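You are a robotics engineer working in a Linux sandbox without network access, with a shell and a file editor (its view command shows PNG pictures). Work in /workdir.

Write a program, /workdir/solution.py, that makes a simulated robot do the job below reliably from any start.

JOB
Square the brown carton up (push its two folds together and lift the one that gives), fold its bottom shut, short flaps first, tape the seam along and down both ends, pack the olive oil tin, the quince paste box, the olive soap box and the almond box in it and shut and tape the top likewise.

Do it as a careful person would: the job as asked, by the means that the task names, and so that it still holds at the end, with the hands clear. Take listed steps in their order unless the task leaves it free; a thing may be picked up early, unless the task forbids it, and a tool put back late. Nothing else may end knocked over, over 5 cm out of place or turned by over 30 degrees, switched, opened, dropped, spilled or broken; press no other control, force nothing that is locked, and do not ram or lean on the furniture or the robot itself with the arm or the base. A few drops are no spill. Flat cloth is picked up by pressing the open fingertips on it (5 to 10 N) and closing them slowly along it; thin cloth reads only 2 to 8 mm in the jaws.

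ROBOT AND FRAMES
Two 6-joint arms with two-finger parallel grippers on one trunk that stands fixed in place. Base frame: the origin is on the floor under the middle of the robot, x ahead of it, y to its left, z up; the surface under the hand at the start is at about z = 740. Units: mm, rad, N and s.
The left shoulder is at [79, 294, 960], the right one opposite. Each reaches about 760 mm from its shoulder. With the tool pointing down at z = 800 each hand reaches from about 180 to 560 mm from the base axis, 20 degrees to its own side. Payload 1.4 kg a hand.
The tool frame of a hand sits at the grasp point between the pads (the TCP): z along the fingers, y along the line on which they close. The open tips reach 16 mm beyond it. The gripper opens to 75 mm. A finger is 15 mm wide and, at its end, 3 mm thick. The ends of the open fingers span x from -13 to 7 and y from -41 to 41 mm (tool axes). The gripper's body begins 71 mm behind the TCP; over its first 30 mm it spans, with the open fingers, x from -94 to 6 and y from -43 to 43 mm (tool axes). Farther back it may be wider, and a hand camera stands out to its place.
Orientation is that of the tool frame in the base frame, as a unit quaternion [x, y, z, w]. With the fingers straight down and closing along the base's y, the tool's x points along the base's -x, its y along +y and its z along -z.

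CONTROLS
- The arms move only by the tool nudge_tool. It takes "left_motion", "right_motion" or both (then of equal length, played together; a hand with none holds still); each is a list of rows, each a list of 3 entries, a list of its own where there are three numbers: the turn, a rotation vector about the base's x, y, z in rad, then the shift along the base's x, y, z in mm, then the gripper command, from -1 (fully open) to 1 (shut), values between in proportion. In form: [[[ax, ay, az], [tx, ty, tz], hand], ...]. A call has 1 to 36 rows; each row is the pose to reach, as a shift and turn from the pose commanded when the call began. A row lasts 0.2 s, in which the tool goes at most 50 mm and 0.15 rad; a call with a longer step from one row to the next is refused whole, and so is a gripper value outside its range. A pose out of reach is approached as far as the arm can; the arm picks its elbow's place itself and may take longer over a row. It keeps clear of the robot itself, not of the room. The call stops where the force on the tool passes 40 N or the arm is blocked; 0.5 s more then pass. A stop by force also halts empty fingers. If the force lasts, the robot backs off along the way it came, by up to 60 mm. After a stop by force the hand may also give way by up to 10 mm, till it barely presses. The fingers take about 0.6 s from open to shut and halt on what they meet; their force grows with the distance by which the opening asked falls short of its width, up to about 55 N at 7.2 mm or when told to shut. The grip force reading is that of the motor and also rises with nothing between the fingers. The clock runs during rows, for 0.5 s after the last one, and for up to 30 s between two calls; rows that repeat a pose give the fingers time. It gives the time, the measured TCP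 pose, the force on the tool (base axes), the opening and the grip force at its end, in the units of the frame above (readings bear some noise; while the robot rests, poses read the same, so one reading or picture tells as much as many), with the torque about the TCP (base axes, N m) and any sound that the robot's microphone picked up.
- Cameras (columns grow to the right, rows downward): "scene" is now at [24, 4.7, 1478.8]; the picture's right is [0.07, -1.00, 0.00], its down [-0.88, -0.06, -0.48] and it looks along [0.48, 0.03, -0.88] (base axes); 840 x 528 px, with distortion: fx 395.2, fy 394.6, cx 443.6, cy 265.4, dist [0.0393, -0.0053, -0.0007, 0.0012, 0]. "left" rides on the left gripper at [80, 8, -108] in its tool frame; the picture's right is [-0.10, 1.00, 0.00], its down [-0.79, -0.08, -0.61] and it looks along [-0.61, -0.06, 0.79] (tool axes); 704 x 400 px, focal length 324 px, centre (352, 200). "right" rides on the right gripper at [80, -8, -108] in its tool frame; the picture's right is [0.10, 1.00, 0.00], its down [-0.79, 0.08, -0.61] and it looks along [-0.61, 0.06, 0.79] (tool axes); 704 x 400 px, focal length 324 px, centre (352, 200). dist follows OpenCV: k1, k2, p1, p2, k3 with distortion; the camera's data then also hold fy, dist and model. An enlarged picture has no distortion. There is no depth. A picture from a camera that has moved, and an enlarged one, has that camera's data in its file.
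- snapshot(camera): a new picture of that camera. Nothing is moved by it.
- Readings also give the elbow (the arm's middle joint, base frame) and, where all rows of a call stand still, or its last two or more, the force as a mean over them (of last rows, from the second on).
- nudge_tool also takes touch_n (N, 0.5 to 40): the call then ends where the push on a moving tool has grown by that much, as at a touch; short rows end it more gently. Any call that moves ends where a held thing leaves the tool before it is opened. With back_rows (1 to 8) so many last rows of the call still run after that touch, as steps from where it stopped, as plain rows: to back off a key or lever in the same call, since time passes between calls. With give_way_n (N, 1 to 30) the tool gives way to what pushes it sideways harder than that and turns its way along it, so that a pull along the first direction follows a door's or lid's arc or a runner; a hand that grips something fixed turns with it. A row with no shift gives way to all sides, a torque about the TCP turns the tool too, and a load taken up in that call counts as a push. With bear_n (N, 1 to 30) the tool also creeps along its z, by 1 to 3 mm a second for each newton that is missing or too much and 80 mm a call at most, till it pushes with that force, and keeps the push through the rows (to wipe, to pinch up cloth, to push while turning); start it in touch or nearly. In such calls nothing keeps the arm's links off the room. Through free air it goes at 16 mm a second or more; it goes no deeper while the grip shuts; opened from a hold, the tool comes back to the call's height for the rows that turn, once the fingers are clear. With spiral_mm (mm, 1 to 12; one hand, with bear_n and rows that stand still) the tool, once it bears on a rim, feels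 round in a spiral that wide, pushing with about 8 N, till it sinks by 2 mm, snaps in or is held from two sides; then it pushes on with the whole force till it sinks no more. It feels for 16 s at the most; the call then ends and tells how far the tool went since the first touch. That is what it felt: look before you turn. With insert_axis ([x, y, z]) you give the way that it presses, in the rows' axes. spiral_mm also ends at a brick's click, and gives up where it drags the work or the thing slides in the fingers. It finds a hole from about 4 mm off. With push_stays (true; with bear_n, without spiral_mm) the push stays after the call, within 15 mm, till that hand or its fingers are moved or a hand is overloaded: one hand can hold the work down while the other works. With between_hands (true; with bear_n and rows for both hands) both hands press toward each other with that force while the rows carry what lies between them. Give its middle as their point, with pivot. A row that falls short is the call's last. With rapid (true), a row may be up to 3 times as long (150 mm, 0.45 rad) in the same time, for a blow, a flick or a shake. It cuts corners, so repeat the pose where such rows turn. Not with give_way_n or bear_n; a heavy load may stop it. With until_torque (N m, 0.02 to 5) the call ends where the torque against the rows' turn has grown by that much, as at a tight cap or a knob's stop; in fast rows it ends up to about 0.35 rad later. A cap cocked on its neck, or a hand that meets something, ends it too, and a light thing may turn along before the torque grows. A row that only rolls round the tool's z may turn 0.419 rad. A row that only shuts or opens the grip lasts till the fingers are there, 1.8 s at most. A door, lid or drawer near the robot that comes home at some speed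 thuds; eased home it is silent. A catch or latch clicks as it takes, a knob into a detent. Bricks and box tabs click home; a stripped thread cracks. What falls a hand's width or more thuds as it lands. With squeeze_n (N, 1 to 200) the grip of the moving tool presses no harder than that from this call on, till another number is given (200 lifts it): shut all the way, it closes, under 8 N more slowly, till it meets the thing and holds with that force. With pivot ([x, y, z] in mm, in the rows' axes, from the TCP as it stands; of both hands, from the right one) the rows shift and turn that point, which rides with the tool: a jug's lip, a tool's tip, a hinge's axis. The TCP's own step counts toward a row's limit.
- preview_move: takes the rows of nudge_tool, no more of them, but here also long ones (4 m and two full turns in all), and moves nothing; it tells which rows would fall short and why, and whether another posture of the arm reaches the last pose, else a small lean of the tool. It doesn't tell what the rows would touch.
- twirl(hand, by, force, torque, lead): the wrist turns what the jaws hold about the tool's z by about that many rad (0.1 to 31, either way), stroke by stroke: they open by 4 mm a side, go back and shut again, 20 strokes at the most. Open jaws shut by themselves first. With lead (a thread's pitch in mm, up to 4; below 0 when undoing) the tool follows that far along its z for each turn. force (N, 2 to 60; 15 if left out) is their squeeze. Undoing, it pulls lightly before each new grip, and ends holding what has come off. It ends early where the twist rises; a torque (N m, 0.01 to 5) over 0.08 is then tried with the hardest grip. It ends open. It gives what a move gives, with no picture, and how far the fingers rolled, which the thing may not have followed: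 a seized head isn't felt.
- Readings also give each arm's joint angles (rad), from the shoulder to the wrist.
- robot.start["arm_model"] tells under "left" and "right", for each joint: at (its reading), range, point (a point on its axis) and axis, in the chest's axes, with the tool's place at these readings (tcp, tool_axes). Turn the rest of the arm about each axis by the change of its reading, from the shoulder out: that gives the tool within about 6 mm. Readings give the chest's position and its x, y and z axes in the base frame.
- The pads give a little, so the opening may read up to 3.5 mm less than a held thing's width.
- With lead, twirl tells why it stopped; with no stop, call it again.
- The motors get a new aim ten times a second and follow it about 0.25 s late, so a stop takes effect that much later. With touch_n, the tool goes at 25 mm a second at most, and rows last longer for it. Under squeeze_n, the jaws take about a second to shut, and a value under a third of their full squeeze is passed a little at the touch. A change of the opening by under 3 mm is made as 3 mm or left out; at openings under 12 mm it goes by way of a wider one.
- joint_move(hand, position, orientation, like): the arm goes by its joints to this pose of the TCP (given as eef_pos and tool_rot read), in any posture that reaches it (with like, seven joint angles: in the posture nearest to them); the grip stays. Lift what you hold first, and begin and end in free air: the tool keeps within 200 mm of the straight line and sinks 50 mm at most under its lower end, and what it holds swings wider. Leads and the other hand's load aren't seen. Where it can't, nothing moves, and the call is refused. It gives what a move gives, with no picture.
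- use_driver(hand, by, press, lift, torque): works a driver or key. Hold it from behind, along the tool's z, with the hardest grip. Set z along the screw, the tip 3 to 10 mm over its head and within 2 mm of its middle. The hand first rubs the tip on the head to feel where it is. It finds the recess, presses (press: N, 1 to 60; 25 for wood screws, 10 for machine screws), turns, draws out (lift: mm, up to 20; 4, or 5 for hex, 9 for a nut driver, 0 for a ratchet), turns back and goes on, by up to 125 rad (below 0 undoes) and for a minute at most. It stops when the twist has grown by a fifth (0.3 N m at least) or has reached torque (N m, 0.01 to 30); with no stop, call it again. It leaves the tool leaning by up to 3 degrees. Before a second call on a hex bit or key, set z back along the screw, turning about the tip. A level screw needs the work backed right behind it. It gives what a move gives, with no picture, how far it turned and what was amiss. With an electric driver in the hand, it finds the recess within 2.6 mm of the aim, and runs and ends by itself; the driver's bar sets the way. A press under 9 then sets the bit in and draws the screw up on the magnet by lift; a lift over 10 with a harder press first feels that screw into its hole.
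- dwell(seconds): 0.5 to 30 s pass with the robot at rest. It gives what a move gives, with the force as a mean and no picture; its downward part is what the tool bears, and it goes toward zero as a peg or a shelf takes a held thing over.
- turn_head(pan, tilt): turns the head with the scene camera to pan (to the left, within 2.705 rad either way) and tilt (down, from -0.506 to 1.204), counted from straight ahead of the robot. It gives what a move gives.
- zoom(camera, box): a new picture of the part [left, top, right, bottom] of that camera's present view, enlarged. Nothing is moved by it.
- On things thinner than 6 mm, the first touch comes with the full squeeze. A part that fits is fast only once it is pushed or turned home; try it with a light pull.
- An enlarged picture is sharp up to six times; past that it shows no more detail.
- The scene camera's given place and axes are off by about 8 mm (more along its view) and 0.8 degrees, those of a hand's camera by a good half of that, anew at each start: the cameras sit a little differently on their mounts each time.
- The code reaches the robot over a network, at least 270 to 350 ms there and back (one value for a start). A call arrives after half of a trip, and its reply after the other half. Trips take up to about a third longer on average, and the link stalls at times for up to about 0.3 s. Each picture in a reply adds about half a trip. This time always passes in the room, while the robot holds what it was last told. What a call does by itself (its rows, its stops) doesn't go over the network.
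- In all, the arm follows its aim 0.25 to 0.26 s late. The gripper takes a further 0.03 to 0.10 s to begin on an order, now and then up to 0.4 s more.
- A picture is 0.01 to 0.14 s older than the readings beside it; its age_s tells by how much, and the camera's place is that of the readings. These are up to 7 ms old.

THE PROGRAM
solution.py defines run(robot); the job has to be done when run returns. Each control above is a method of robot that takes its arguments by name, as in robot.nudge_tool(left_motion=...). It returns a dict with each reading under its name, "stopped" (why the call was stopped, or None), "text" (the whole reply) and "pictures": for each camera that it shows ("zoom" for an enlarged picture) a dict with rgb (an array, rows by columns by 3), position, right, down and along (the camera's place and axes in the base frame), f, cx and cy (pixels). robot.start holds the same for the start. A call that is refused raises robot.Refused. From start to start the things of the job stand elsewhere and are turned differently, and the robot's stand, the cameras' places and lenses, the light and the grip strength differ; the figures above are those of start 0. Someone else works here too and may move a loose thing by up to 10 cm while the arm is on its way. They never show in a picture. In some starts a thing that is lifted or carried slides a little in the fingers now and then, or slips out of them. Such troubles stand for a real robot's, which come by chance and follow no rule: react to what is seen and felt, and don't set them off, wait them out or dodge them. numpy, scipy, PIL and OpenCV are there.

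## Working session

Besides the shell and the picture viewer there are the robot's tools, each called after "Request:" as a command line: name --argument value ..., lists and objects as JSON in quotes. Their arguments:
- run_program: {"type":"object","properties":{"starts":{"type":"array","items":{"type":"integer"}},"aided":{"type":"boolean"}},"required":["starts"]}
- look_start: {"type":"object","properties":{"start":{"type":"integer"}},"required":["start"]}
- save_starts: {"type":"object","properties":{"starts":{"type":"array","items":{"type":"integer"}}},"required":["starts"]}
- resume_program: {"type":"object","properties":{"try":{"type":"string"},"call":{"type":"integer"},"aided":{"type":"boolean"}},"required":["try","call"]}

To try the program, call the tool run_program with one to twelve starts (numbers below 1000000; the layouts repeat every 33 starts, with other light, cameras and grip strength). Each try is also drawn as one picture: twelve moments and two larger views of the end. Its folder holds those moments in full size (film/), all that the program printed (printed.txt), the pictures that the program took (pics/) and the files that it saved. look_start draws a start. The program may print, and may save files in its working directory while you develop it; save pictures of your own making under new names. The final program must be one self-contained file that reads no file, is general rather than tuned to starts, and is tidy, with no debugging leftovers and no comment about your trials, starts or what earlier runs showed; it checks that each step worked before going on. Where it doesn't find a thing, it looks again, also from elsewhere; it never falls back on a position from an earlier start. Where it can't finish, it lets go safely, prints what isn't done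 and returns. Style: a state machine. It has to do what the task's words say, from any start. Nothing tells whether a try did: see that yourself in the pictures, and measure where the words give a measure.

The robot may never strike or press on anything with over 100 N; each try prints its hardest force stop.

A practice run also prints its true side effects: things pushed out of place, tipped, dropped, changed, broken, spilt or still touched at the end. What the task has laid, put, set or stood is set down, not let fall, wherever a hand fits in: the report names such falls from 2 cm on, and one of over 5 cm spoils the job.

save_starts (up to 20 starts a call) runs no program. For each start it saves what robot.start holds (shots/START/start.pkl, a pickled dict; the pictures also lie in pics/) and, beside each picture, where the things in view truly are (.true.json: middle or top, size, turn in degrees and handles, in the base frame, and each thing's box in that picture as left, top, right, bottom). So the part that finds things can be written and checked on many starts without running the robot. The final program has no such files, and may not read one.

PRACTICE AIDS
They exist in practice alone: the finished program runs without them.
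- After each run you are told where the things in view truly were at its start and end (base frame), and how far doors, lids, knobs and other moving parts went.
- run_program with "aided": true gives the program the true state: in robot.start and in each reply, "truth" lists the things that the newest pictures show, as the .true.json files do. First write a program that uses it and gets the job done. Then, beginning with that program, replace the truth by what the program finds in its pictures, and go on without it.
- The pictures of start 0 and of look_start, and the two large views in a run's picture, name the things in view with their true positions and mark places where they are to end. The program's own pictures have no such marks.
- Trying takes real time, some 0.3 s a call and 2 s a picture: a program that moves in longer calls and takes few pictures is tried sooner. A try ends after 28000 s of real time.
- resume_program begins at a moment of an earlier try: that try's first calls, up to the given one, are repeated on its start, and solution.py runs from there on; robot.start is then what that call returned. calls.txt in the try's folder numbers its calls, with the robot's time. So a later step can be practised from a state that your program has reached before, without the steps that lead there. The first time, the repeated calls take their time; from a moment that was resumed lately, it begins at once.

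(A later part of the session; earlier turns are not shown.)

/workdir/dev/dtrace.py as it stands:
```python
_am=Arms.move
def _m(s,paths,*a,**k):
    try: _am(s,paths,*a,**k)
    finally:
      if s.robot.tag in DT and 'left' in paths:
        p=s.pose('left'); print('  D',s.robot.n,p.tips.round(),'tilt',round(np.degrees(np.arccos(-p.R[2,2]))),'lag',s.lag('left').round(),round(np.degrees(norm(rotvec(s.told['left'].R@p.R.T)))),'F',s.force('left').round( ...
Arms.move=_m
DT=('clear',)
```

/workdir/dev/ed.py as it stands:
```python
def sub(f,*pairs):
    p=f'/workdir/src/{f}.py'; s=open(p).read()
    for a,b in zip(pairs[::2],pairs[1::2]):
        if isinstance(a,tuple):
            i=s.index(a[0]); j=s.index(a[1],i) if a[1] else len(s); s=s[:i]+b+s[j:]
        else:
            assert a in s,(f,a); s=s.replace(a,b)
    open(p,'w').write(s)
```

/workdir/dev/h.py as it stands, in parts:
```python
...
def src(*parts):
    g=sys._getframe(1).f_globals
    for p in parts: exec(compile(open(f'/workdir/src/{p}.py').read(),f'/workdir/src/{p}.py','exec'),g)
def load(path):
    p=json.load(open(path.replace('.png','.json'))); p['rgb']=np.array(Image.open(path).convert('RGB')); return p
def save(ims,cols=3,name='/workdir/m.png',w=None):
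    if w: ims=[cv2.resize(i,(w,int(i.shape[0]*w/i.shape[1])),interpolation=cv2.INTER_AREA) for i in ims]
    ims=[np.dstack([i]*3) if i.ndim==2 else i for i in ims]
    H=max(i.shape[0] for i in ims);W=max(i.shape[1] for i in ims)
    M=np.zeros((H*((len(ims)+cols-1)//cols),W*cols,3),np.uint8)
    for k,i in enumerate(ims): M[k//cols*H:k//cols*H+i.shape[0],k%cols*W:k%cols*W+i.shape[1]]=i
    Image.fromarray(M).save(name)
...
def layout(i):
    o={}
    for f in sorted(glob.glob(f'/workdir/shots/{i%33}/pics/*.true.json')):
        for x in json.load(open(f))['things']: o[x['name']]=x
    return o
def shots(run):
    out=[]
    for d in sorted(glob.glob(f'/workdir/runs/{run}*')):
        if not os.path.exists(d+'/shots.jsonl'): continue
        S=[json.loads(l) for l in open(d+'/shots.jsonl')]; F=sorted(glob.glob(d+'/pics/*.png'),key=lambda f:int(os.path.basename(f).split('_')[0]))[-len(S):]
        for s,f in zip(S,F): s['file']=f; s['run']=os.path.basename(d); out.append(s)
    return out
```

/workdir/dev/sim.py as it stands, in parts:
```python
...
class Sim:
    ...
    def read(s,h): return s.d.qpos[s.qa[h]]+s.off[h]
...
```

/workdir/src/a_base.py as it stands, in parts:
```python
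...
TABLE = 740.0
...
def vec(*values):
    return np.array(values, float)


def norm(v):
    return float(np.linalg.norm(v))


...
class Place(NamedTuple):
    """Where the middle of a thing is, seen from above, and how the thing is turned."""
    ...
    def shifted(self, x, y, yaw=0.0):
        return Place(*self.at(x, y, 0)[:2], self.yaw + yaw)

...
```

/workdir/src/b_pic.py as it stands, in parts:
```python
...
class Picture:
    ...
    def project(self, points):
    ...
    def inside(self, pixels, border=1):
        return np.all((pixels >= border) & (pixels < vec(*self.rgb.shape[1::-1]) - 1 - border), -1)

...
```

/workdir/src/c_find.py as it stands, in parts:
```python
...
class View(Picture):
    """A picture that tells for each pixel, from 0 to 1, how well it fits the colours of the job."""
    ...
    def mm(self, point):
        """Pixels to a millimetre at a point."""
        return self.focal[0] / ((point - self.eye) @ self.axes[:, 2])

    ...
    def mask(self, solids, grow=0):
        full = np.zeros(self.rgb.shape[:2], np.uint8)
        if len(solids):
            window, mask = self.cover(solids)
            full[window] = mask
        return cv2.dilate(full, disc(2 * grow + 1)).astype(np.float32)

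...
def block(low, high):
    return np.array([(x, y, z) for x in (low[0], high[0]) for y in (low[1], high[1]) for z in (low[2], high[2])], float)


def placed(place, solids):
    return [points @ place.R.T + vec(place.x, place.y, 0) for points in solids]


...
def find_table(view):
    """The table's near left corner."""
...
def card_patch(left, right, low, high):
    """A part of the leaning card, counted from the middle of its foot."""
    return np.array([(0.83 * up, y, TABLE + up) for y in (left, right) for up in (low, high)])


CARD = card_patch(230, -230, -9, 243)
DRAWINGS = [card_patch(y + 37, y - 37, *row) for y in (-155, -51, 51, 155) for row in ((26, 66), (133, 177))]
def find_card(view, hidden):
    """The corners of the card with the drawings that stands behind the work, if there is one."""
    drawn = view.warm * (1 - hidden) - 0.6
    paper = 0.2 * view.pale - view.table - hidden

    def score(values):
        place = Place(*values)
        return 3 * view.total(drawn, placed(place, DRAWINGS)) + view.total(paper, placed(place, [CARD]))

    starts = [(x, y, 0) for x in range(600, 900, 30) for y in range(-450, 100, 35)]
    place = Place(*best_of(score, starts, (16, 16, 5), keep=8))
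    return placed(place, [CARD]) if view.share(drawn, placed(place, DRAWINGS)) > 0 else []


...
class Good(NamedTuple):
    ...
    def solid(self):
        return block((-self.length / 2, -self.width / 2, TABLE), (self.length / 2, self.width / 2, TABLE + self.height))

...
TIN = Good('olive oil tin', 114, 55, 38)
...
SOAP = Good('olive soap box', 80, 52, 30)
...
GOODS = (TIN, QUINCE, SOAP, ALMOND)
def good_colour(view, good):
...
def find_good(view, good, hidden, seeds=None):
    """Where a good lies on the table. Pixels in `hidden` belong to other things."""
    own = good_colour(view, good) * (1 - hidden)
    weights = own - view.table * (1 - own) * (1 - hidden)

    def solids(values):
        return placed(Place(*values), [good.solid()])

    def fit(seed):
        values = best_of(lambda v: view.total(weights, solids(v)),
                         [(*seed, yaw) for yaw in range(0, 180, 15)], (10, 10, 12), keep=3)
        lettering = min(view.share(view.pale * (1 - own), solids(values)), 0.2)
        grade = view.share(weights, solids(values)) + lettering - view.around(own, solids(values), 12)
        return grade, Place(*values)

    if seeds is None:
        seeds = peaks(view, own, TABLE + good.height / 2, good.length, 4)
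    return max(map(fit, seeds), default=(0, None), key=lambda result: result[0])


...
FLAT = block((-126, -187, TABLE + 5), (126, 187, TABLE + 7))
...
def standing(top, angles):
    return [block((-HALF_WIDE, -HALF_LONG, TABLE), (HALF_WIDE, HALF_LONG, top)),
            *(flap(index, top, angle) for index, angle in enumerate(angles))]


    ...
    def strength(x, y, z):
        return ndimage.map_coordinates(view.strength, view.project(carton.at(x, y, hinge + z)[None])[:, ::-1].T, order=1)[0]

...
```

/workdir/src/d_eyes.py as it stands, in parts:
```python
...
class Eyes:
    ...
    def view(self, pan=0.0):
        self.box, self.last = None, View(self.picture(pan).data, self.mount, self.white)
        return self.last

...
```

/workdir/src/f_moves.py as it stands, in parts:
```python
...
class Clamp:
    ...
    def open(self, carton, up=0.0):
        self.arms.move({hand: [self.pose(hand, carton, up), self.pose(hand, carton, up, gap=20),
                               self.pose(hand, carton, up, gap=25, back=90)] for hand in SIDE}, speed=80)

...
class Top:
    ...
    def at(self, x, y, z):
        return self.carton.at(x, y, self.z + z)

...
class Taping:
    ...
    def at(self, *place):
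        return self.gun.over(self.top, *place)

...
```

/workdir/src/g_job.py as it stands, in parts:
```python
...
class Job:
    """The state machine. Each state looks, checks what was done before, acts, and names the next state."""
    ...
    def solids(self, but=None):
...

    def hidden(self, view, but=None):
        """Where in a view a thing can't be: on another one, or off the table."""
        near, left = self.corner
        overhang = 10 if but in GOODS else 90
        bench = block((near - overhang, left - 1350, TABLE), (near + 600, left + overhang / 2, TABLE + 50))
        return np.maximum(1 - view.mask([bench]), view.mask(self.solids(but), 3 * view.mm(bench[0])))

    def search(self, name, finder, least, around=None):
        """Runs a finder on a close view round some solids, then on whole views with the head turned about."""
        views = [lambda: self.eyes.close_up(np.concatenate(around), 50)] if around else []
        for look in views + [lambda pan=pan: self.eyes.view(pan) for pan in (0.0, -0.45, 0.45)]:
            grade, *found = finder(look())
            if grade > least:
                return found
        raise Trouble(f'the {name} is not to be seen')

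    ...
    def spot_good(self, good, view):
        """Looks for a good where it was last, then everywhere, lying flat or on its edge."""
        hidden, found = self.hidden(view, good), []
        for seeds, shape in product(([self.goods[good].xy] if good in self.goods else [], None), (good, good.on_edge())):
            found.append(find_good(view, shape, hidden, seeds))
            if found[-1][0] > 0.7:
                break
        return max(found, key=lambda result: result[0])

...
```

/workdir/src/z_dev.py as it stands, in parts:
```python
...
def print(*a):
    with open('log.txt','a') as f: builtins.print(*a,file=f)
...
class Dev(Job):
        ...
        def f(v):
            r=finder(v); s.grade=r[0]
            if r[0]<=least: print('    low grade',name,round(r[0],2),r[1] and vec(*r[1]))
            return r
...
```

```bash
cd /workdir/dev && cat > t_spot.py <<'E'
from h import *
src('a_base','b_pic','c_find','d_eyes','e_plan','f_moves','g_job')
import pickle
from multiprocessing import Pool
def one(run):
    S=shots(run); out=[]; R=[]
    if not S or not (S:=[s for s in S if s['white']]): return out,R
    j=Job.__new__(Job); j.gun=type('G',(),{'held':lambda s:False})(); first=True
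    use=[s for s in S if s['tag'] in('clear','pack','survey') and s['poses']['left'][0][1]>480]
    for s in use[:1]+use[2::int(sys.argv[2])]:
        v=View(load(s['file']),np.array(s['mount']),np.array(s['white']))
        T={g:Place(*t['centre'][:2],t['yaw']) for g in GOODS if (t:=s['truth'].get(g.name)) and t['centre'][2]<770}
        if s['tag']=='pack': T={g:p for g,p in T.items() if norm(p.xy-(425,15))>130}
        if first:
            j.corner=find_table(v); L=layout(int(s['run'].split('start')[1])); f=L['brown carton']; flat=Place(*f['centre'][:2],f['yaw']).shifted(75,0,90)
            j.card=find_card(v,v.mask(placed(flat,[FLAT]))); j.gun_place=None; j.far=min([780]+[c[:,0].min()-6 for c in j.card]); first=False
        j.carton,j.shape=(Place(*s['carton']),standing(843,(0,0,0,0))) if s['tag']=='pack' else (flat,[FLAT])
        for g,p in T.items():
            if not v.inside(v.project(placed(p,[g.solid()])[0]),5).all(): continue
            for mode in ('near','all')[:1+('zoom' not in s['file'])]:
                j.goods={h:q for h,q in T.items() if h is not g}
                if mode=='near': j.goods[g]=p.shifted(6,-6)
                gr,q=j.spot_good(g,v); e=norm(q.xy-p.xy) if q else 999; R.append((g.name,'zoom' in s['file'],gr,e))
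                if gr<0.6 or e>9: out.append(f"{s['run']} {s['n']} {'Z' if 'zoom' in s['file'] else ''} {g.name[:9]} {mode} {vec(*p).round()} g{gr:.2f} e{e:.0f}")
    return out,R
runs=[os.path.basename(d) for r in sys.argv[1].split(',') for d in sorted(glob.glob(f'/workdir/runs/{r}*'))]
with Pool(2) as P: res=P.map(one,runs,1)
for o,_ in res: 
    for l in o[:4]: print(l)
R=sum((r for _,r in res),[])
for k in sorted({r[:2] for r in R}):
    a=np.array([r[2:] for r in R if r[:2]==k]); print(k,len(a),'g %.2f %.2f %.2f'%(*np.quantile(a[:,0],[0,.05,.5]),),'err',np.quantile(a[:,1],[.5,.95,1]))
E
time python3 t_spot.py 130_start56,130_start58 6; cd ..; ./sh 130_start56 2 840 53-54
```

```text
multiprocessing.pool.RemoteTraceback: 
"""
Traceback (most recent call last):
  File "/workdir/dev/t_spot.py", line 15, in one
    j.corner=find_table(v); L=layout(int(s['run'].split('start')[1])); f=L['brown carton']; flat=Place(*f['centre'][:2],f['yaw']).shifted(75,0,90)
                                                                         ~^^^^^^^^^^^^^^^^
KeyError: 'brown carton'
"""

The above exception was the direct cause of the following exception:

Traceback (most recent call last):
  File "/workdir/dev/t_spot.py", line 27, in <module>
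    with Pool(2) as P: res=P.map(one,runs,1)
                           ~~~~~^^^^^^^^^^^^
KeyError: 'brown carton'

real	0m4.778s
user	0m4.524s
sys	0m0.196s
```

View /workdir/m.png

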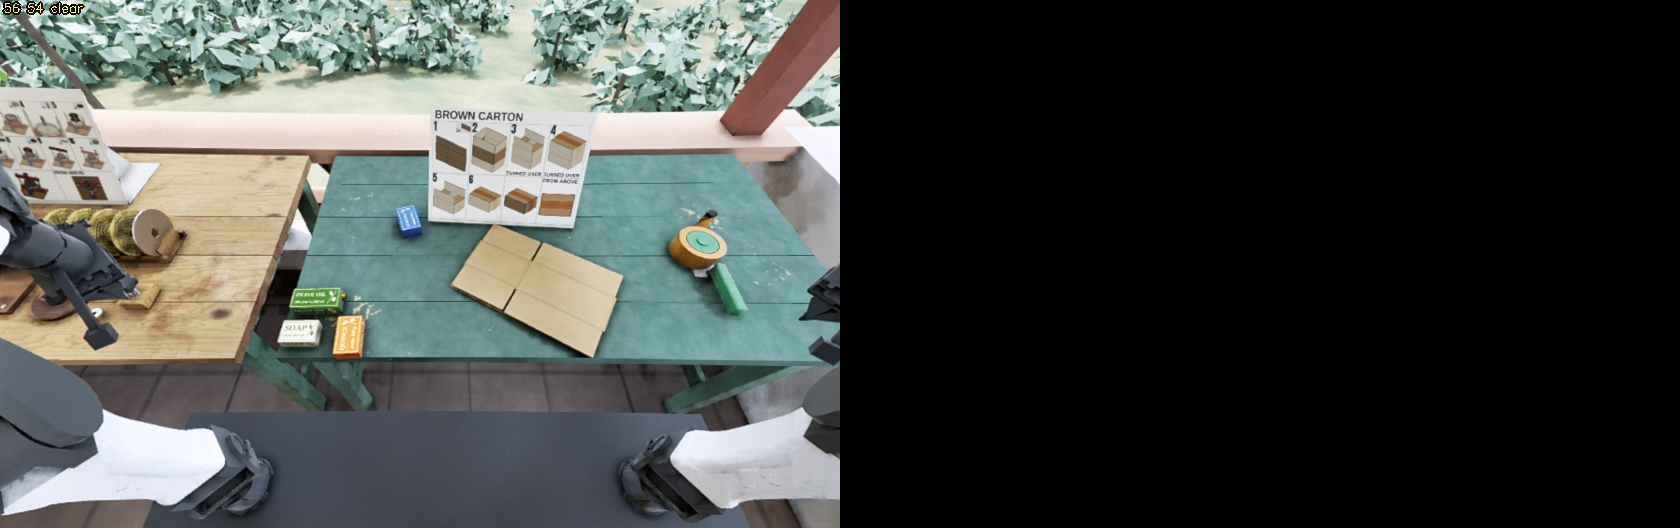

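```bash
cd /workdir/dev && python3 - <<'E'
s=open('t_spot.py').read()
s=s.replace("L=layout(int(s['run'].split('start')[1])); f=L['brown carton']; flat=Place(*f['centre'][:2],f['yaw']).shifted(75,0,90)","flat=Place(*next(x['carton'] for x in S if x['carton']))")
open('t_spot.py','w').write(s)
E
python3 t_spot.py 130_start56,130_start58 6 2>&1 | tail -20; cat > t_mask.py <<'E'
from h import *
src('a_base','b_pic','c_find')
ims=[]
for run,n,g in (('130_start56',54,SOAP),('130_start58',15,TIN)):
    s=next(s for s in shots(run) if s['n']==n); v=View(load(s['file']),np.array(s['mount']),np.array(s['white']))
    t=s['truth'][g.name]; p=Place(*t['centre'][:2],t['yaw']); c=v.project(p.at(0,0,760)[None])[0].astype(int); w=np.s_[c[1]-35:c[1]+35,c[0]-45:c[0]+45]
    for im in (v.rgb,np.dstack([good_colour(v,g),v.table,v.pale])*255): ims.append(cv2.resize(im[w].astype(np.uint8),None,fx=4,fy=4,interpolation=0))
    m=v.mask([placed(p,[g.solid()])[0][1::2]])>0; tb=(v.mask(placed(p,[g.solid()]),14)-v.mask(placed(p,[g.solid()]),6))>0
    for k in (m,tb): print(g.name,'hue',np.quantile(v.hue[k],[.1,.3,.5,.7,.9]).round(),'str',(100*np.quantile(v.strength[k],[.1,.3,.5,.7,.9])).round(),'val',np.quantile(v.value[k],[.1,.5,.9]))
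save(ims,4)
E
python3 t_mask.py
```

```text
130_start56 446  olive soa near [352. 331. -90.] g0.67 e486
130_start56 446  olive soa all [352. 331. -90.] g0.67 e486
130_start56 472  olive soa near [352. 331. -90.] g0.67 e486
130_start56 472  olive soa all [352. 331. -90.] g0.67 e486
130_start58 11  olive oil all [456. -47.  11.] g0.54 e475
130_start58 11  olive soa all [ 626.   33. -169.] g0.59 e450
130_start58 13  olive oil all [456. -47.  11.] g0.55 e446
130_start58 38  olive oil all [456. -47.  11.] g0.54 e474
('almond box', False) 20 g 0.82 0.82 0.92 err [1.4 2.  2.3]
('almond box', True) 1 g 0.96 0.96 0.96 err [0.7 0.7 0.7]
('olive oil tin', False) 16 g 0.54 0.54 0.88 err [  5.3 474.  474.7]
('olive soap box', False) 20 g 0.59 0.66 0.86 err [  1.7 485.8 485.8]
('quince paste box', False) 16 g 0.79 0.79 0.82 err [2.  3.2 3.2]
('quince paste box', True) 1 g 0.81 0.81 0.81 err [0.1 0.1 0.1]
olive soap box hue [269. 285. 290. 294. 298.] str [ 6.  7.  7.  8. 10.] val [200. 236. 246.]
olive soap box hue [201. 207. 239. 268. 345.] str [14. 23. 29. 34. 63.] val [43. 63. 97.]
olive oil tin hue [233. 241. 243. 245. 252.] str [30. 44. 55. 72. 90.] val [155.7 177.  213. ]
olive oil tin hue [191. 192. 194. 195. 197.] str [27. 28. 29. 30. 32.] val [101. 133. 148.]
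```

View /workdir/m.png

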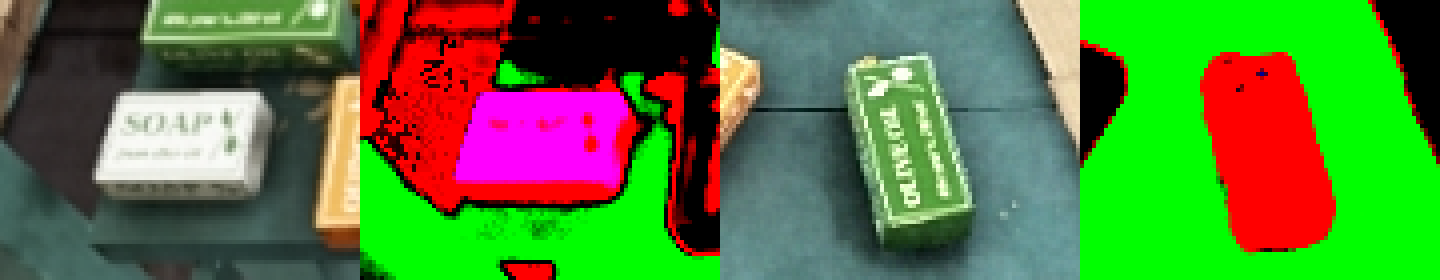

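```bash
cd /workdir/dev && python3 - <<'E'
from ed import sub
sub('g_job',
("    def hidden(self, view, but=None):","    def search("),
'''    def hidden(self, view, but=None):
        """Where in a view a thing can't be: on another one, or off the table. Its rim counts half for the goods."""
        near, left = self.corner
        if but in GOODS:
            zones = [block((near - out, left - 1350, TABLE), (830, left + out, TABLE + 5 * out)) for out in (0, 10)]
        else:
            zones = [block((near - 90, left - 1350, TABLE), (near + 600, left + 45, TABLE + 50))]
        table = np.mean([view.mask([zone]) for zone in zones], 0)
        return np.maximum(1 - table, view.mask(self.solids(but), 3 * view.mm(zones[0][0])))

''',
"            if found[-1][0] > 0.7:\n","            if found[-1][0] > (0.62 if seeds else 0.75):\n")
sub('c_find',"good.length, 4)","good.length, 5)",
"CARD = card_patch(230, -230, -9, 243)","CARD, CARD_FOOT = card_patch(230, -230, -9, 243), block((-25, -235, TABLE), (0, 235, TABLE + 12))",
"    return placed(place, [CARD]) if view.share","    return placed(place, [CARD]) if view.share")
sub('c_find',"CARD, CARD_FOOT = card_patch(230, -230, -9, 243), block((-25, -235, TABLE), (0, 235, TABLE + 12))","CARD = card_patch(230, -230, -9, 243)")
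E
time python3 t_spot.py 118,124,129,130 9 2>&1 | tail -40
```

```text
124_start45 363 Z olive oil near [455. 271.  91.] g0.59 e14
129_start1 11  olive soa near [511. 106. 140.] g0.70 e11
129_start1 13  olive soa near [511. 106. 140.] g0.70 e11
129_start11 14  quince pa near [529. 317. -58.] g0.62 e13
129_start11 14  quince pa all [529. 317. -58.] g0.62 e13
('almond box', False) 174 g 0.71 0.84 0.97 err [1.1 2.  3.2]
('almond box', True) 10 g 0.78 0.82 0.96 err [1.4 2.  2.2]
('olive oil tin', False) 166 g 0.55 0.75 0.87 err [ 3.8  5.8 14.9]
('olive oil tin', True) 12 g 0.59 0.61 0.83 err [ 3.9  9.7 13.8]
('olive soap box', False) 172 g 0.61 0.85 0.93 err [  1.1   3.5 302.8]
('olive soap box', True) 15 g 0.72 0.73 0.92 err [1.4 2.3 2.3]
('quince paste box', False) 168 g 0.61 0.65 0.82 err [   1.9    3.6 1009.5]
('quince paste box', True) 10 g 0.71 0.73 0.85 err [1.6 2.2 2.2]
real	0m45.521s
user	1m26.522s
sys	0m0.788s
```

```bash
cd /workdir && sed -i "s/,'bend',round/,'gap',s.gap('left'),s.reply['left_grip_force'],'bend',round/" dev/dtrace.py && TR=1 ./dv "" 130_start54 45 && cat dev/dtrace.py >> solution.py
```

```text
(no output)
```

Request:
resume_program --try "130_start54" --call 45 --aided true

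```text
start 54: the program ran to its end; ended at 142 s after 12 calls; force stops 0; side effects: none; picture: runs/134_start54/film.png
truly, at the start (base frame, mm): brown carton middle [481.0, -228.0, 742.0], turned -98.0 degrees; olive oil tin middle [393.0, -3.0, 759.0], turned -172.0 degrees; brown carton inside top [437.0, -223.0, 818.0], turned -98.0 degrees; quince paste box middle [425.0, 149.0, 756.0], turned -42.0 degrees; olive soap box middle [530.0, -22.0, 755.0], turned 94.0 degrees; almond box middle [621.0, 23.0, 759.0], turned -94.0 degrees; brown carton front bottom flap middle [393.0, -217.0, 742.0], turned to 0.0 degrees (shut 90.0, open 0.0); brown carton left bottom flap middle [401.0, -183.0, 748.0], turned to 0.0 degrees (shut 90.0, open 0.0); brown carton back bottom flap middle [373.0, -365.0, 751.0], turned to 0.0 degrees (shut 90.0, open 0.0); brown carton left wall middle [486.0, -194.0, 748.0], turned to 2.0 degrees (shut 90.0, open 0.0); brown carton back wall middle [461.0, -377.0, 751.0], turned to 178.0 degrees (shut 90.0, open 0.0); brown carton left top flap middle [570.0, -205.0, 748.0], turned to 0.0 degrees (shut 90.0, open 0.0); brown carton front top flap middle [569.0, -240.0, 742.0], turned to 0.0 degrees (shut 90.0, open 0.0); brown carton back top flap middle [550.0, -389.0, 751.0], turned to 0.0 degrees (shut 90.0, open 0.0)
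truly, at the end (base frame, mm): brown carton middle [481.0, -228.0, 742.0], turned -98.0 degrees; olive oil tin middle [393.0, -1.0, 759.0], turned -172.0 degrees; brown carton inside top [437.0, -223.0, 818.0], turned -98.0 degrees; quince paste box middle [425.0, 149.0, 756.0], turned -42.0 degrees; olive soap box middle [650.0, 253.0, 755.0], turned 124.0 degrees; almond box middle [472.0, 293.0, 759.0], turned -69.0 degrees; brown carton back bottom flap middle [373.0, -365.0, 751.0], turned to 0.0 degrees (shut 90.0, open 0.0); spindle block middle [400.0, 738.0, 755.0], turned -90.0 degrees; brown carton back wall middle [461.0, -377.0, 751.0], turned to 178.0 degrees (shut 90.0, open 0.0); steel press disc middle [560.0, 746.0, 806.0], turned 0.0 degrees; green tape gun middle [569.0, -625.0, 769.0], turned -11.0 degrees; brown carton back top flap middle [550.0, -389.0, 751.0], turned to 0.0 degrees (shut 90.0, open 0.0); woven press mat middle [560.0, 798.0, 806.0], turned 0.0 degrees; brown carton front bottom flap middle [393.0, -217.0, 742.0], turned to 0.0 degrees (shut 90.0, open 0.0)
truly, parts that move: brown carton front bottom flap turns from 90 (shut) to 0 (open) degrees: 0 at the start, 0 to 0 on the way, 0 at the end; brown carton left bottom flap turns from 90 (shut) to 0 (open) degrees: 0 at the start, 0 to 0 on the way, 0 at the end; brown carton back bottom flap turns from 90 (shut) to 0 (open) degrees: 0 at the start, 0 to 0 on the way, 0 at the end; brown carton left wall turns from 90 (shut) to 0 (open) degrees: 2 at the start, 2 to 2 on the way, 2 at the end; brown carton back wall turns from 90 (shut) to 0 (open) degrees: 178 at the start, 178 to 178 on the way, 178 at the end; brown carton left top flap turns from 90 (shut) to 0 (open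) degrees: 0 at the start, 0 to 0 on the way, 0 at the end; brown carton front top flap turns from 90 (shut) to 0 (open) degrees: 0 at the start, 0 to 0 on the way, 0 at the end; brown carton back top flap turns from 90 (shut) to 0 (open) degrees: 0 at the start, 0 to 0 on the way, 0 at the end
```

```bash
cd /workdir && ./tl 134 20
```

```text
== 134_start54
[45 t0] survey
[45 t0] clear
 D 46 [321 517 995] tilt 25 lag [-3 -0 1] 1 F [2 1 2] gap 0.0 38.9 bend 85
 shift olive oil tin carry [394 -1 189] [361 270 45]
 D 49 [394 -2 846] tilt 7 lag [-2 1 -3] 0 F [-7 5 -1] gap 74.9 0.0 bend 54
 D 51 [395 -5 800] tilt 7 lag [-3 3 -7] 1 F [0 1 1] gap 74.9 0.1 bend 59
 D 52 [393 -4 782] tilt 7 lag [-3 6 -28] 2 F [3 -0 12] gap 74.8 0.0 bend 62
 D 53 [398 -14 782] tilt 9 lag [-8 14 -28] 4 F [-1 1 10] gap 0.0 14.2 bend 63
clear: the olive oil tin is not between the fingers
 D 54 [398 -6 784] tilt 8 lag [0 -8 -2] 1 F [-1 0 2] gap 25.0 0.1 bend 63
 D 55 [395 -8 848] tilt 8 lag [-2 -4 8] 1 F [1 0 -1] gap 25.0 0.0 bend 56
 D 56 [319 516 992] tilt 25 lag [-1 1 3] 1 F [2 1 2] gap 0.0 39.9 bend 86
 ^^^^^^^^^^^^^^^^^^^^^^^^^^^^
ValueError: troubles
```

```bash
cd /workdir; wc -l src/*.py; cat mk dv; cat src/a_base.py
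```

```text
   352 src/a_base.py
    60 src/b_pic.py
   359 src/c_find.py
    90 src/d_eyes.py
   162 src/e_plan.py
   657 src/f_moves.py
   453 src/g_job.py
    11 src/x_cal.py
   102 src/z_dev.py
  2246 total
#!/bin/bash
# usage: mk parts...   builds solution.py from src
cd /workdir
( for f in "$@"; do cat src/$f.py; done ) > solution.py
python3 -m py_compile solution.py
#!/bin/bash
# dv [stop state] [run call [state]]: builds the practice program
cd /workdir; r=""; [ -n "$2" ] && r=$(ls -d /workdir/runs/$2* | head -1)
cat src/{a_base,b_pic,c_find,d_eyes,e_plan,f_moves,g_job,z_dev}.py > solution.py
echo "STOP='$1'; RESUME=('$r',${3:-0},'$4'); FIX=${FIX:-1}; TROUBLES=${TR:-1}" >> solution.py; python3 -m py_compile solution.py
"""Squares up the brown carton, tapes its bottom, packs the four goods and tapes its top.

Lengths are in mm, forces in N and angles in degrees, all in the robot's base frame unless said otherwise.
"""
import re
from collections import Counter
from contextlib import suppress
from itertools import product
from typing import NamedTuple

import cv2
import numpy as np
from scipy import ndimage
from scipy.optimize import least_squares
from scipy.spatial.transform import Rotation

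# ---------------------------------------------------------------------------------------------- geometry

TABLE = 740.0
X, Y, Z = np.eye(3)
SIDE = {'left': 1.0, 'right': -1.0}
ramp = np.interp


class Trouble(Exception):
    """A step did not go as planned."""


def vec(*values):
    return np.array(values, float)


def norm(v):
    return float(np.linalg.norm(v))


def unit(v):
    return np.asarray(v, float) / norm(v)


def sin(angle):
    return np.sin(np.radians(angle))


def cos(angle):
    return np.cos(np.radians(angle))


def bearing(v):
    return float(np.degrees(np.arctan2(v[1], v[0])))


def wrap(angle, period=360):
    return (angle + period / 2) % period - period / 2


def rot_x(angle):
    c, s = cos(angle), sin(angle)
    return np.array([[1, 0, 0], [0, c, -s], [0, s, c]])


def rot_y(angle):
    c, s = cos(angle), sin(angle)
    return np.array([[c, 0, s], [0, 1, 0], [-s, 0, c]])


def rot_z(angle):
    c, s = cos(angle), sin(angle)
    return np.array([[c, -s, 0], [s, c, 0], [0, 0, 1]])


def rot(axis, angle):
    return Rotation.from_rotvec(unit(axis) * np.radians(angle)).as_matrix()


def rotvec(matrix):
    return Rotation.from_matrix(matrix).as_rotvec()


class Place(NamedTuple):
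    """Where the middle of a thing is, seen from above, and how the thing is turned."""
    x: float
    y: float
    yaw: float

    @property
    def xy(self):
        return vec(self.x, self.y)

    @property
    def R(self):
        return rot_z(self.yaw)

    def at(self, x, y, z):
        """The point with these coordinates in the thing's axes; z is the height over the floor."""
        return vec(self.x, self.y, 0) + self.R @ vec(x, y, z)

    def local(self, points):
        return (np.asarray(points) - vec(self.x, self.y, 0)) @ self.R

    def shifted(self, x, y, yaw=0.0):
        return Place(*self.at(x, y, 0)[:2], self.yaw + yaw)

    def toward(self, other, share):
        return Place(*(np.array(self) + (np.array(other) - np.array(self)) * share))

    def near(self, other, mm, degrees):
        return norm(self.xy - other.xy) <= mm and abs(wrap(self.yaw - other.yaw, 180)) <= degrees


class Pose(NamedTuple):
    """A pose of the tool and the opening of its fingers (None: as it is)."""
    p: np.ndarray
    R: np.ndarray
    gap: float = None

    def moved(self, shift):
        return self._replace(p=self.p + shift)

    def opened(self, gap):
        return self._replace(gap=gap)

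    @property
    def tips(self):
        return self.p + self.R[:, 2] * TIP


# ---------------------------------------------------------------------------------------------- the arms

TIP = 16.0
OPEN, SHUT = 75.0, 0.0
DOWN = rot_y(180)
SHOULDER = {hand: vec(60, 300 * side, 960) for hand, side in SIDE.items()}
UPPER_ARM, FOREARM, WRIST = 264.0, np.hypot(245, 60), 74.0
ELBOW_BEND = bearing((245, 60))
HAND = vec(44, 0, 166.3)
JOINT_MIN = np.degrees([-2.583, -1.536, 0.035, -1.536, 0.035, -2.059])
JOINT_MAX = np.degrees([3.019, 2.059, 3.054, 1.536, 3.107, 2.059])
JOINT_STIFFNESS = np.radians([80, 80, 80, 10, 10, 10])  # N m a degree


def forward(hand, q):
    """The tool's pose at these joint angles, and the places of shoulder, elbow and wrist."""
    mirror = -SIDE[hand]
    base = rot_z(mirror * q[0])
    shoulder = SHOULDER[hand] + base @ X * 20
    elbow = shoulder + base @ rot_y(q[1]) @ Z * UPPER_ARM
    wrist = elbow + base @ rot_y(q[1] + q[2] - ELBOW_BEND) @ Z * FOREARM
    pitched = base @ rot_y(q[1] + q[2] + q[3])
    centre = wrist + pitched @ Z * WRIST
    R = pitched @ rot_x(mirror * (q[4] - 90)) @ rot_z(mirror * q[5])
    return Pose(centre + R @ HAND, R), (shoulder, elbow, wrist, centre)


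def inverse(hand, pose):
    """Joint angles for a pose (None if it is too far) and the degrees left to the nearest limit."""
    mirror = -SIDE[hand]
    d = pose.p - pose.R @ HAND - SHOULDER[hand]
    swing = bearing(d)
    M = rot_z(-swing) @ pose.R
    pitch = wrap(bearing((M[2, 2], M[0, 2])) - 123) + 123
    yaw = -np.degrees(np.arcsin(np.clip(M[1, 2], -1, 1)))
    roll = bearing((rot_x(-yaw) @ rot_y(-pitch) @ M)[:, 0])
    out, up = norm(d[:2]) - 20 - WRIST * sin(pitch), d[2] - WRIST * cos(pitch)
    lack = np.hypot(out, up) - UPPER_ARM - FOREARM
    if lack > 0:
        return None, -1 - lack
    bend = np.degrees(np.arccos(max(-1, (out ** 2 + up ** 2 - UPPER_ARM ** 2 - FOREARM ** 2)
                                    / (2 * UPPER_ARM * FOREARM))))
    lift = bearing((up, out)) - bearing((UPPER_ARM + FOREARM * cos(bend), FOREARM * sin(bend)))
    elbow = bend + ELBOW_BEND
    q = vec(mirror * swing, lift, elbow, pitch - lift - elbow, mirror * yaw + 90, mirror * roll)
    return q, min(np.min(q - JOINT_MIN), np.min(JOINT_MAX - q), bend)


def margin(hand, pose):
    return inverse(hand, pose)[1]


def reachable(hand, pose):
    """The pose itself, or one near it that the arm can take."""
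    q, left = inverse(hand, pose)
    if left >= 1.7:
        return pose
    while q is None or q[2] - ELBOW_BEND < 3:
        pose = pose.moved(-2 * unit(pose.p - pose.R @ HAND - SHOULDER[hand]))
        q, left = inverse(hand, pose)
    return forward(hand, np.clip(q, JOINT_MIN + 1.8, JOINT_MAX - 1.8))[0].opened(pose.gap)


def loaded(hand, pose, *loads):
    """The command under which the soft arm rests at the pose while it exerts the loads (force, point)."""
    pose = reachable(hand, pose)
    q = inverse(hand, pose)[0]
    force = sum(f for f, _ in loads)
    moment = sum(np.cross(point - pose.p, f) for f, point in loads)
    torques = []
    for step in np.degrees(np.eye(6) * 1e-5):
        other = forward(hand, q + step)[0]
        torques.append(((other.p - pose.p) @ force + rotvec(other.R @ pose.R.T) @ moment) / 1e-2)
    return forward(hand, q + vec(*torques) / JOINT_STIFFNESS)[0].opened(pose.gap)


def tips_at(point, R, gap=None):
    return Pose(point - R[:, 2] * TIP, R, gap)


def pressing(hand, point, R, force, gap=None):
    """The command that makes the fingertips push with a force at a point."""
    return loaded(hand, tips_at(point, R, gap), (force, point))


def aim(heading, tilt, lean=0.0):
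    """The tool tilted from straight down toward a heading, and leaned sideways."""
    return rot_z(heading) @ rot_x(lean) @ rot_y(-tilt) @ DOWN


def outward(hand, point):
    return bearing(point[:2] - SHOULDER[hand][:2])


def upright(hand, point, R, least=0.0, spare=7.0, bend=0.0):
    """R, tilted away from the shoulder as little as it takes to put the fingertips at a point."""
    axis = -rot_z(outward(hand, point)) @ Y
    for tilt in np.arange(least, 72):
        tilted = rot(axis, tilt) @ R
        q, left = inverse(hand, tips_at(point, tilted))
        if left > spare and q[2] > ELBOW_BEND + bend:
            break
    return tilted


def hull(pose):
    """Points on the outline of a hand."""
    half = (OPEN if pose.gap is None else pose.gap) / 2 + 3
    points = [(-44 + 40 * cos(a), 40 * sin(a), z) for a in range(0, 360, 60) for z in (-110, -170, -210)]
    for s in (-1, 1):
        for t in (0, 0.3, 0.6, 1):
            points += [(-13 - 79 * t, s * (half + 10 * t), 16 - 70 * t), (7, s * (half + 28 * t), 16 - 76 * t)]
        points += [(x, 43 * s, z) for x in (-94, -44, 6) for z in (-73, -101)]
        points += [(x, 30 * s, z) for x in (65, 100) for z in (-105, -140)]
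    return pose.p + np.array(points) @ pose.R.T


class Arms:
    """Moves the hands along waypoints and keeps track of what they were last told."""

    def __init__(self, robot):
        self.robot = robot
        self.reply = robot.start
        self.told = {hand: self.pose(hand) for hand in SIDE}
        self.adrift, self.sounds = set(), set()

    def pose(self, hand):
        return Pose(vec(*self.reply[hand + '_eef_pos']),
                    Rotation.from_quat(self.reply[hand + '_tool_rot']).as_matrix(), self.gap(hand))

    def gap(self, hand):
        return self.reply[hand + '_grip_width']

    def force(self, hand):
        return vec(*self.reply[hand + '_contact_force'])

    def heard(self):
        """The sounds of the tape since this was last asked."""
        sounds, self.sounds = self.sounds, set()
        return sounds

    def lag(self, hand):
        return self.told[hand].p - self.pose(hand).p

    def move(self, paths, speed=150, turn=35, hold=0, **options):
        """Takes each hand through its pose or list of poses, in step, and rests for `hold` rows."""
        rows = self._rows(paths, min(speed * 0.2, 48), min(turn * 0.2, 8.3), hold)
        while any(rows.values()):
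            motions = {hand + '_motion': [self._row(hand, pose) for pose in poses[:36]] for hand, poses in rows.items()}
            try:
                self.reply = self.robot.nudge_tool(**motions, **options)
            except self.robot.Refused as refusal:
                raise Trouble(f'a move was refused: {refusal}')
            self.sounds.update(re.findall(r'\b(?:rip|snap)\b', self.reply['text']))
            short = re.search(r'out of reach.*?row (\d+).*?short by ([\d.]+) mm', self.reply['text'])
            done = int(short[1]) if short else 36
            self.told.update({hand: poses[:done][-1] for hand, poses in rows.items()})
            rows = {hand: poses[done:] for hand, poses in rows.items()}
            if self.reply['stopped']:
                self.told = {hand: self.pose(hand).opened(pose.gap) for hand, pose in self.told.items()}
                self.adrift.update(SIDE)
                raise Trouble(self.reply['stopped'])
            if short:
                self.adrift.update(rows)
                if float(short[2]) > 25:
                    raise Trouble('a pose was out of reach')

    def _row(self, hand, pose):
        start = self.told[hand]
        return [rotvec(pose.R @ start.R.T).tolist(), (pose.p - start.p).tolist(),
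                float(np.clip(1 - 2 * pose.gap / OPEN, -1, 1))]

    def _rows(self, paths, step, turn, hold):
        paths = {hand: [path] if isinstance(path, Pose) else list(path) for hand, path in paths.items()}
        last = {hand: self.told[hand] for hand in paths}
        rows = {hand: [] for hand in paths}
        for k in range(max(map(len, paths.values()))):
            goals = {hand: reachable(hand, path[min(k, len(path) - 1)]) for hand, path in paths.items()}
            turns = {hand: rotvec(goals[hand].R @ last[hand].R.T) for hand in paths}
            count = int(np.ceil(max(0.5, *(norm(goals[hand].p - last[hand].p) / step for hand in paths),
                                    *(np.degrees(norm(v)) / turn for v in turns.values()))))
            for hand, goal in goals.items():
                start = last[hand]
                gap = start.gap if goal.gap is None else goal.gap
                for share in np.arange(1, count + 1) / count:
                    R = Rotation.from_rotvec(turns[hand] * share).as_matrix() @ start.R
                    rows[hand].append(reachable(hand, Pose(start.p + (goal.p - start.p) * share, R, gap)))
                last[hand] = goal.opened(gap)
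        return {hand: poses + poses[-1:] * hold for hand, poses in rows.items()}

    def grip(self, gaps, hold=3, squeeze=200):
        self.move({hand: self.told[hand].opened(gap) for hand, gap in gaps.items()}, hold=hold, squeeze_n=squeeze)

    def anchor(self, hand):
        """Makes the command known again after a stop; the hand must be in free air."""
        if hand in self.adrift:
            pose = self.told[hand]
            self.reply = self.robot.joint_move(hand=hand, position=pose.p.tolist(),
                                               orientation=Rotation.from_matrix(pose.R).as_quat().tolist())
            self.adrift.discard(hand)

    def travel(self, goals, height, speed=200, turn=41, hold=1, **options):
        """Takes the hands to their goals by way of the joints, lifted over `height` (a function of points)."""
        self.move({hand: self._arch(hand, goal, height) for hand, goal in goals.items()}, speed, turn, hold, **options)

    def _arch(self, hand, goal, height, steps=12):
        start = self.told[hand]
        q0, q1 = (inverse(hand, reachable(hand, pose))[0] for pose in (start, goal))
        gap = start.gap if goal.gap is None else goal.gap
        poses = [forward(hand, q0 + (q1 - q0) * share)[0].opened(gap) for share in np.linspace(0, 1, steps + 1)]
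        lifts = vec(*(max(0, np.max(height(points) - points[:, 2])) for points in map(hull, poses)))
        lifts[[0, -1]] = 0
        index = np.arange(steps + 1)
        for k in np.flatnonzero(lifts):
            lifts = np.maximum(lifts, ramp(index, [0, k, steps], [0, lifts[k], 0]))
        return [pose.moved(Z * lift) for pose, lift in zip(poses[1:], lifts[1:])]


def rest_pose(hand, heading):
    """A pose to the side, from which the arm hides nothing of the table."""
    heading *= SIDE[hand]
    return Pose(SHOULDER[hand] + rot_z(heading) @ vec(330, 0, 50), aim(heading, 25), SHUT)


REST = {'left': rest_pose('left', 40), 'right': rest_pose('right', 50)}
```

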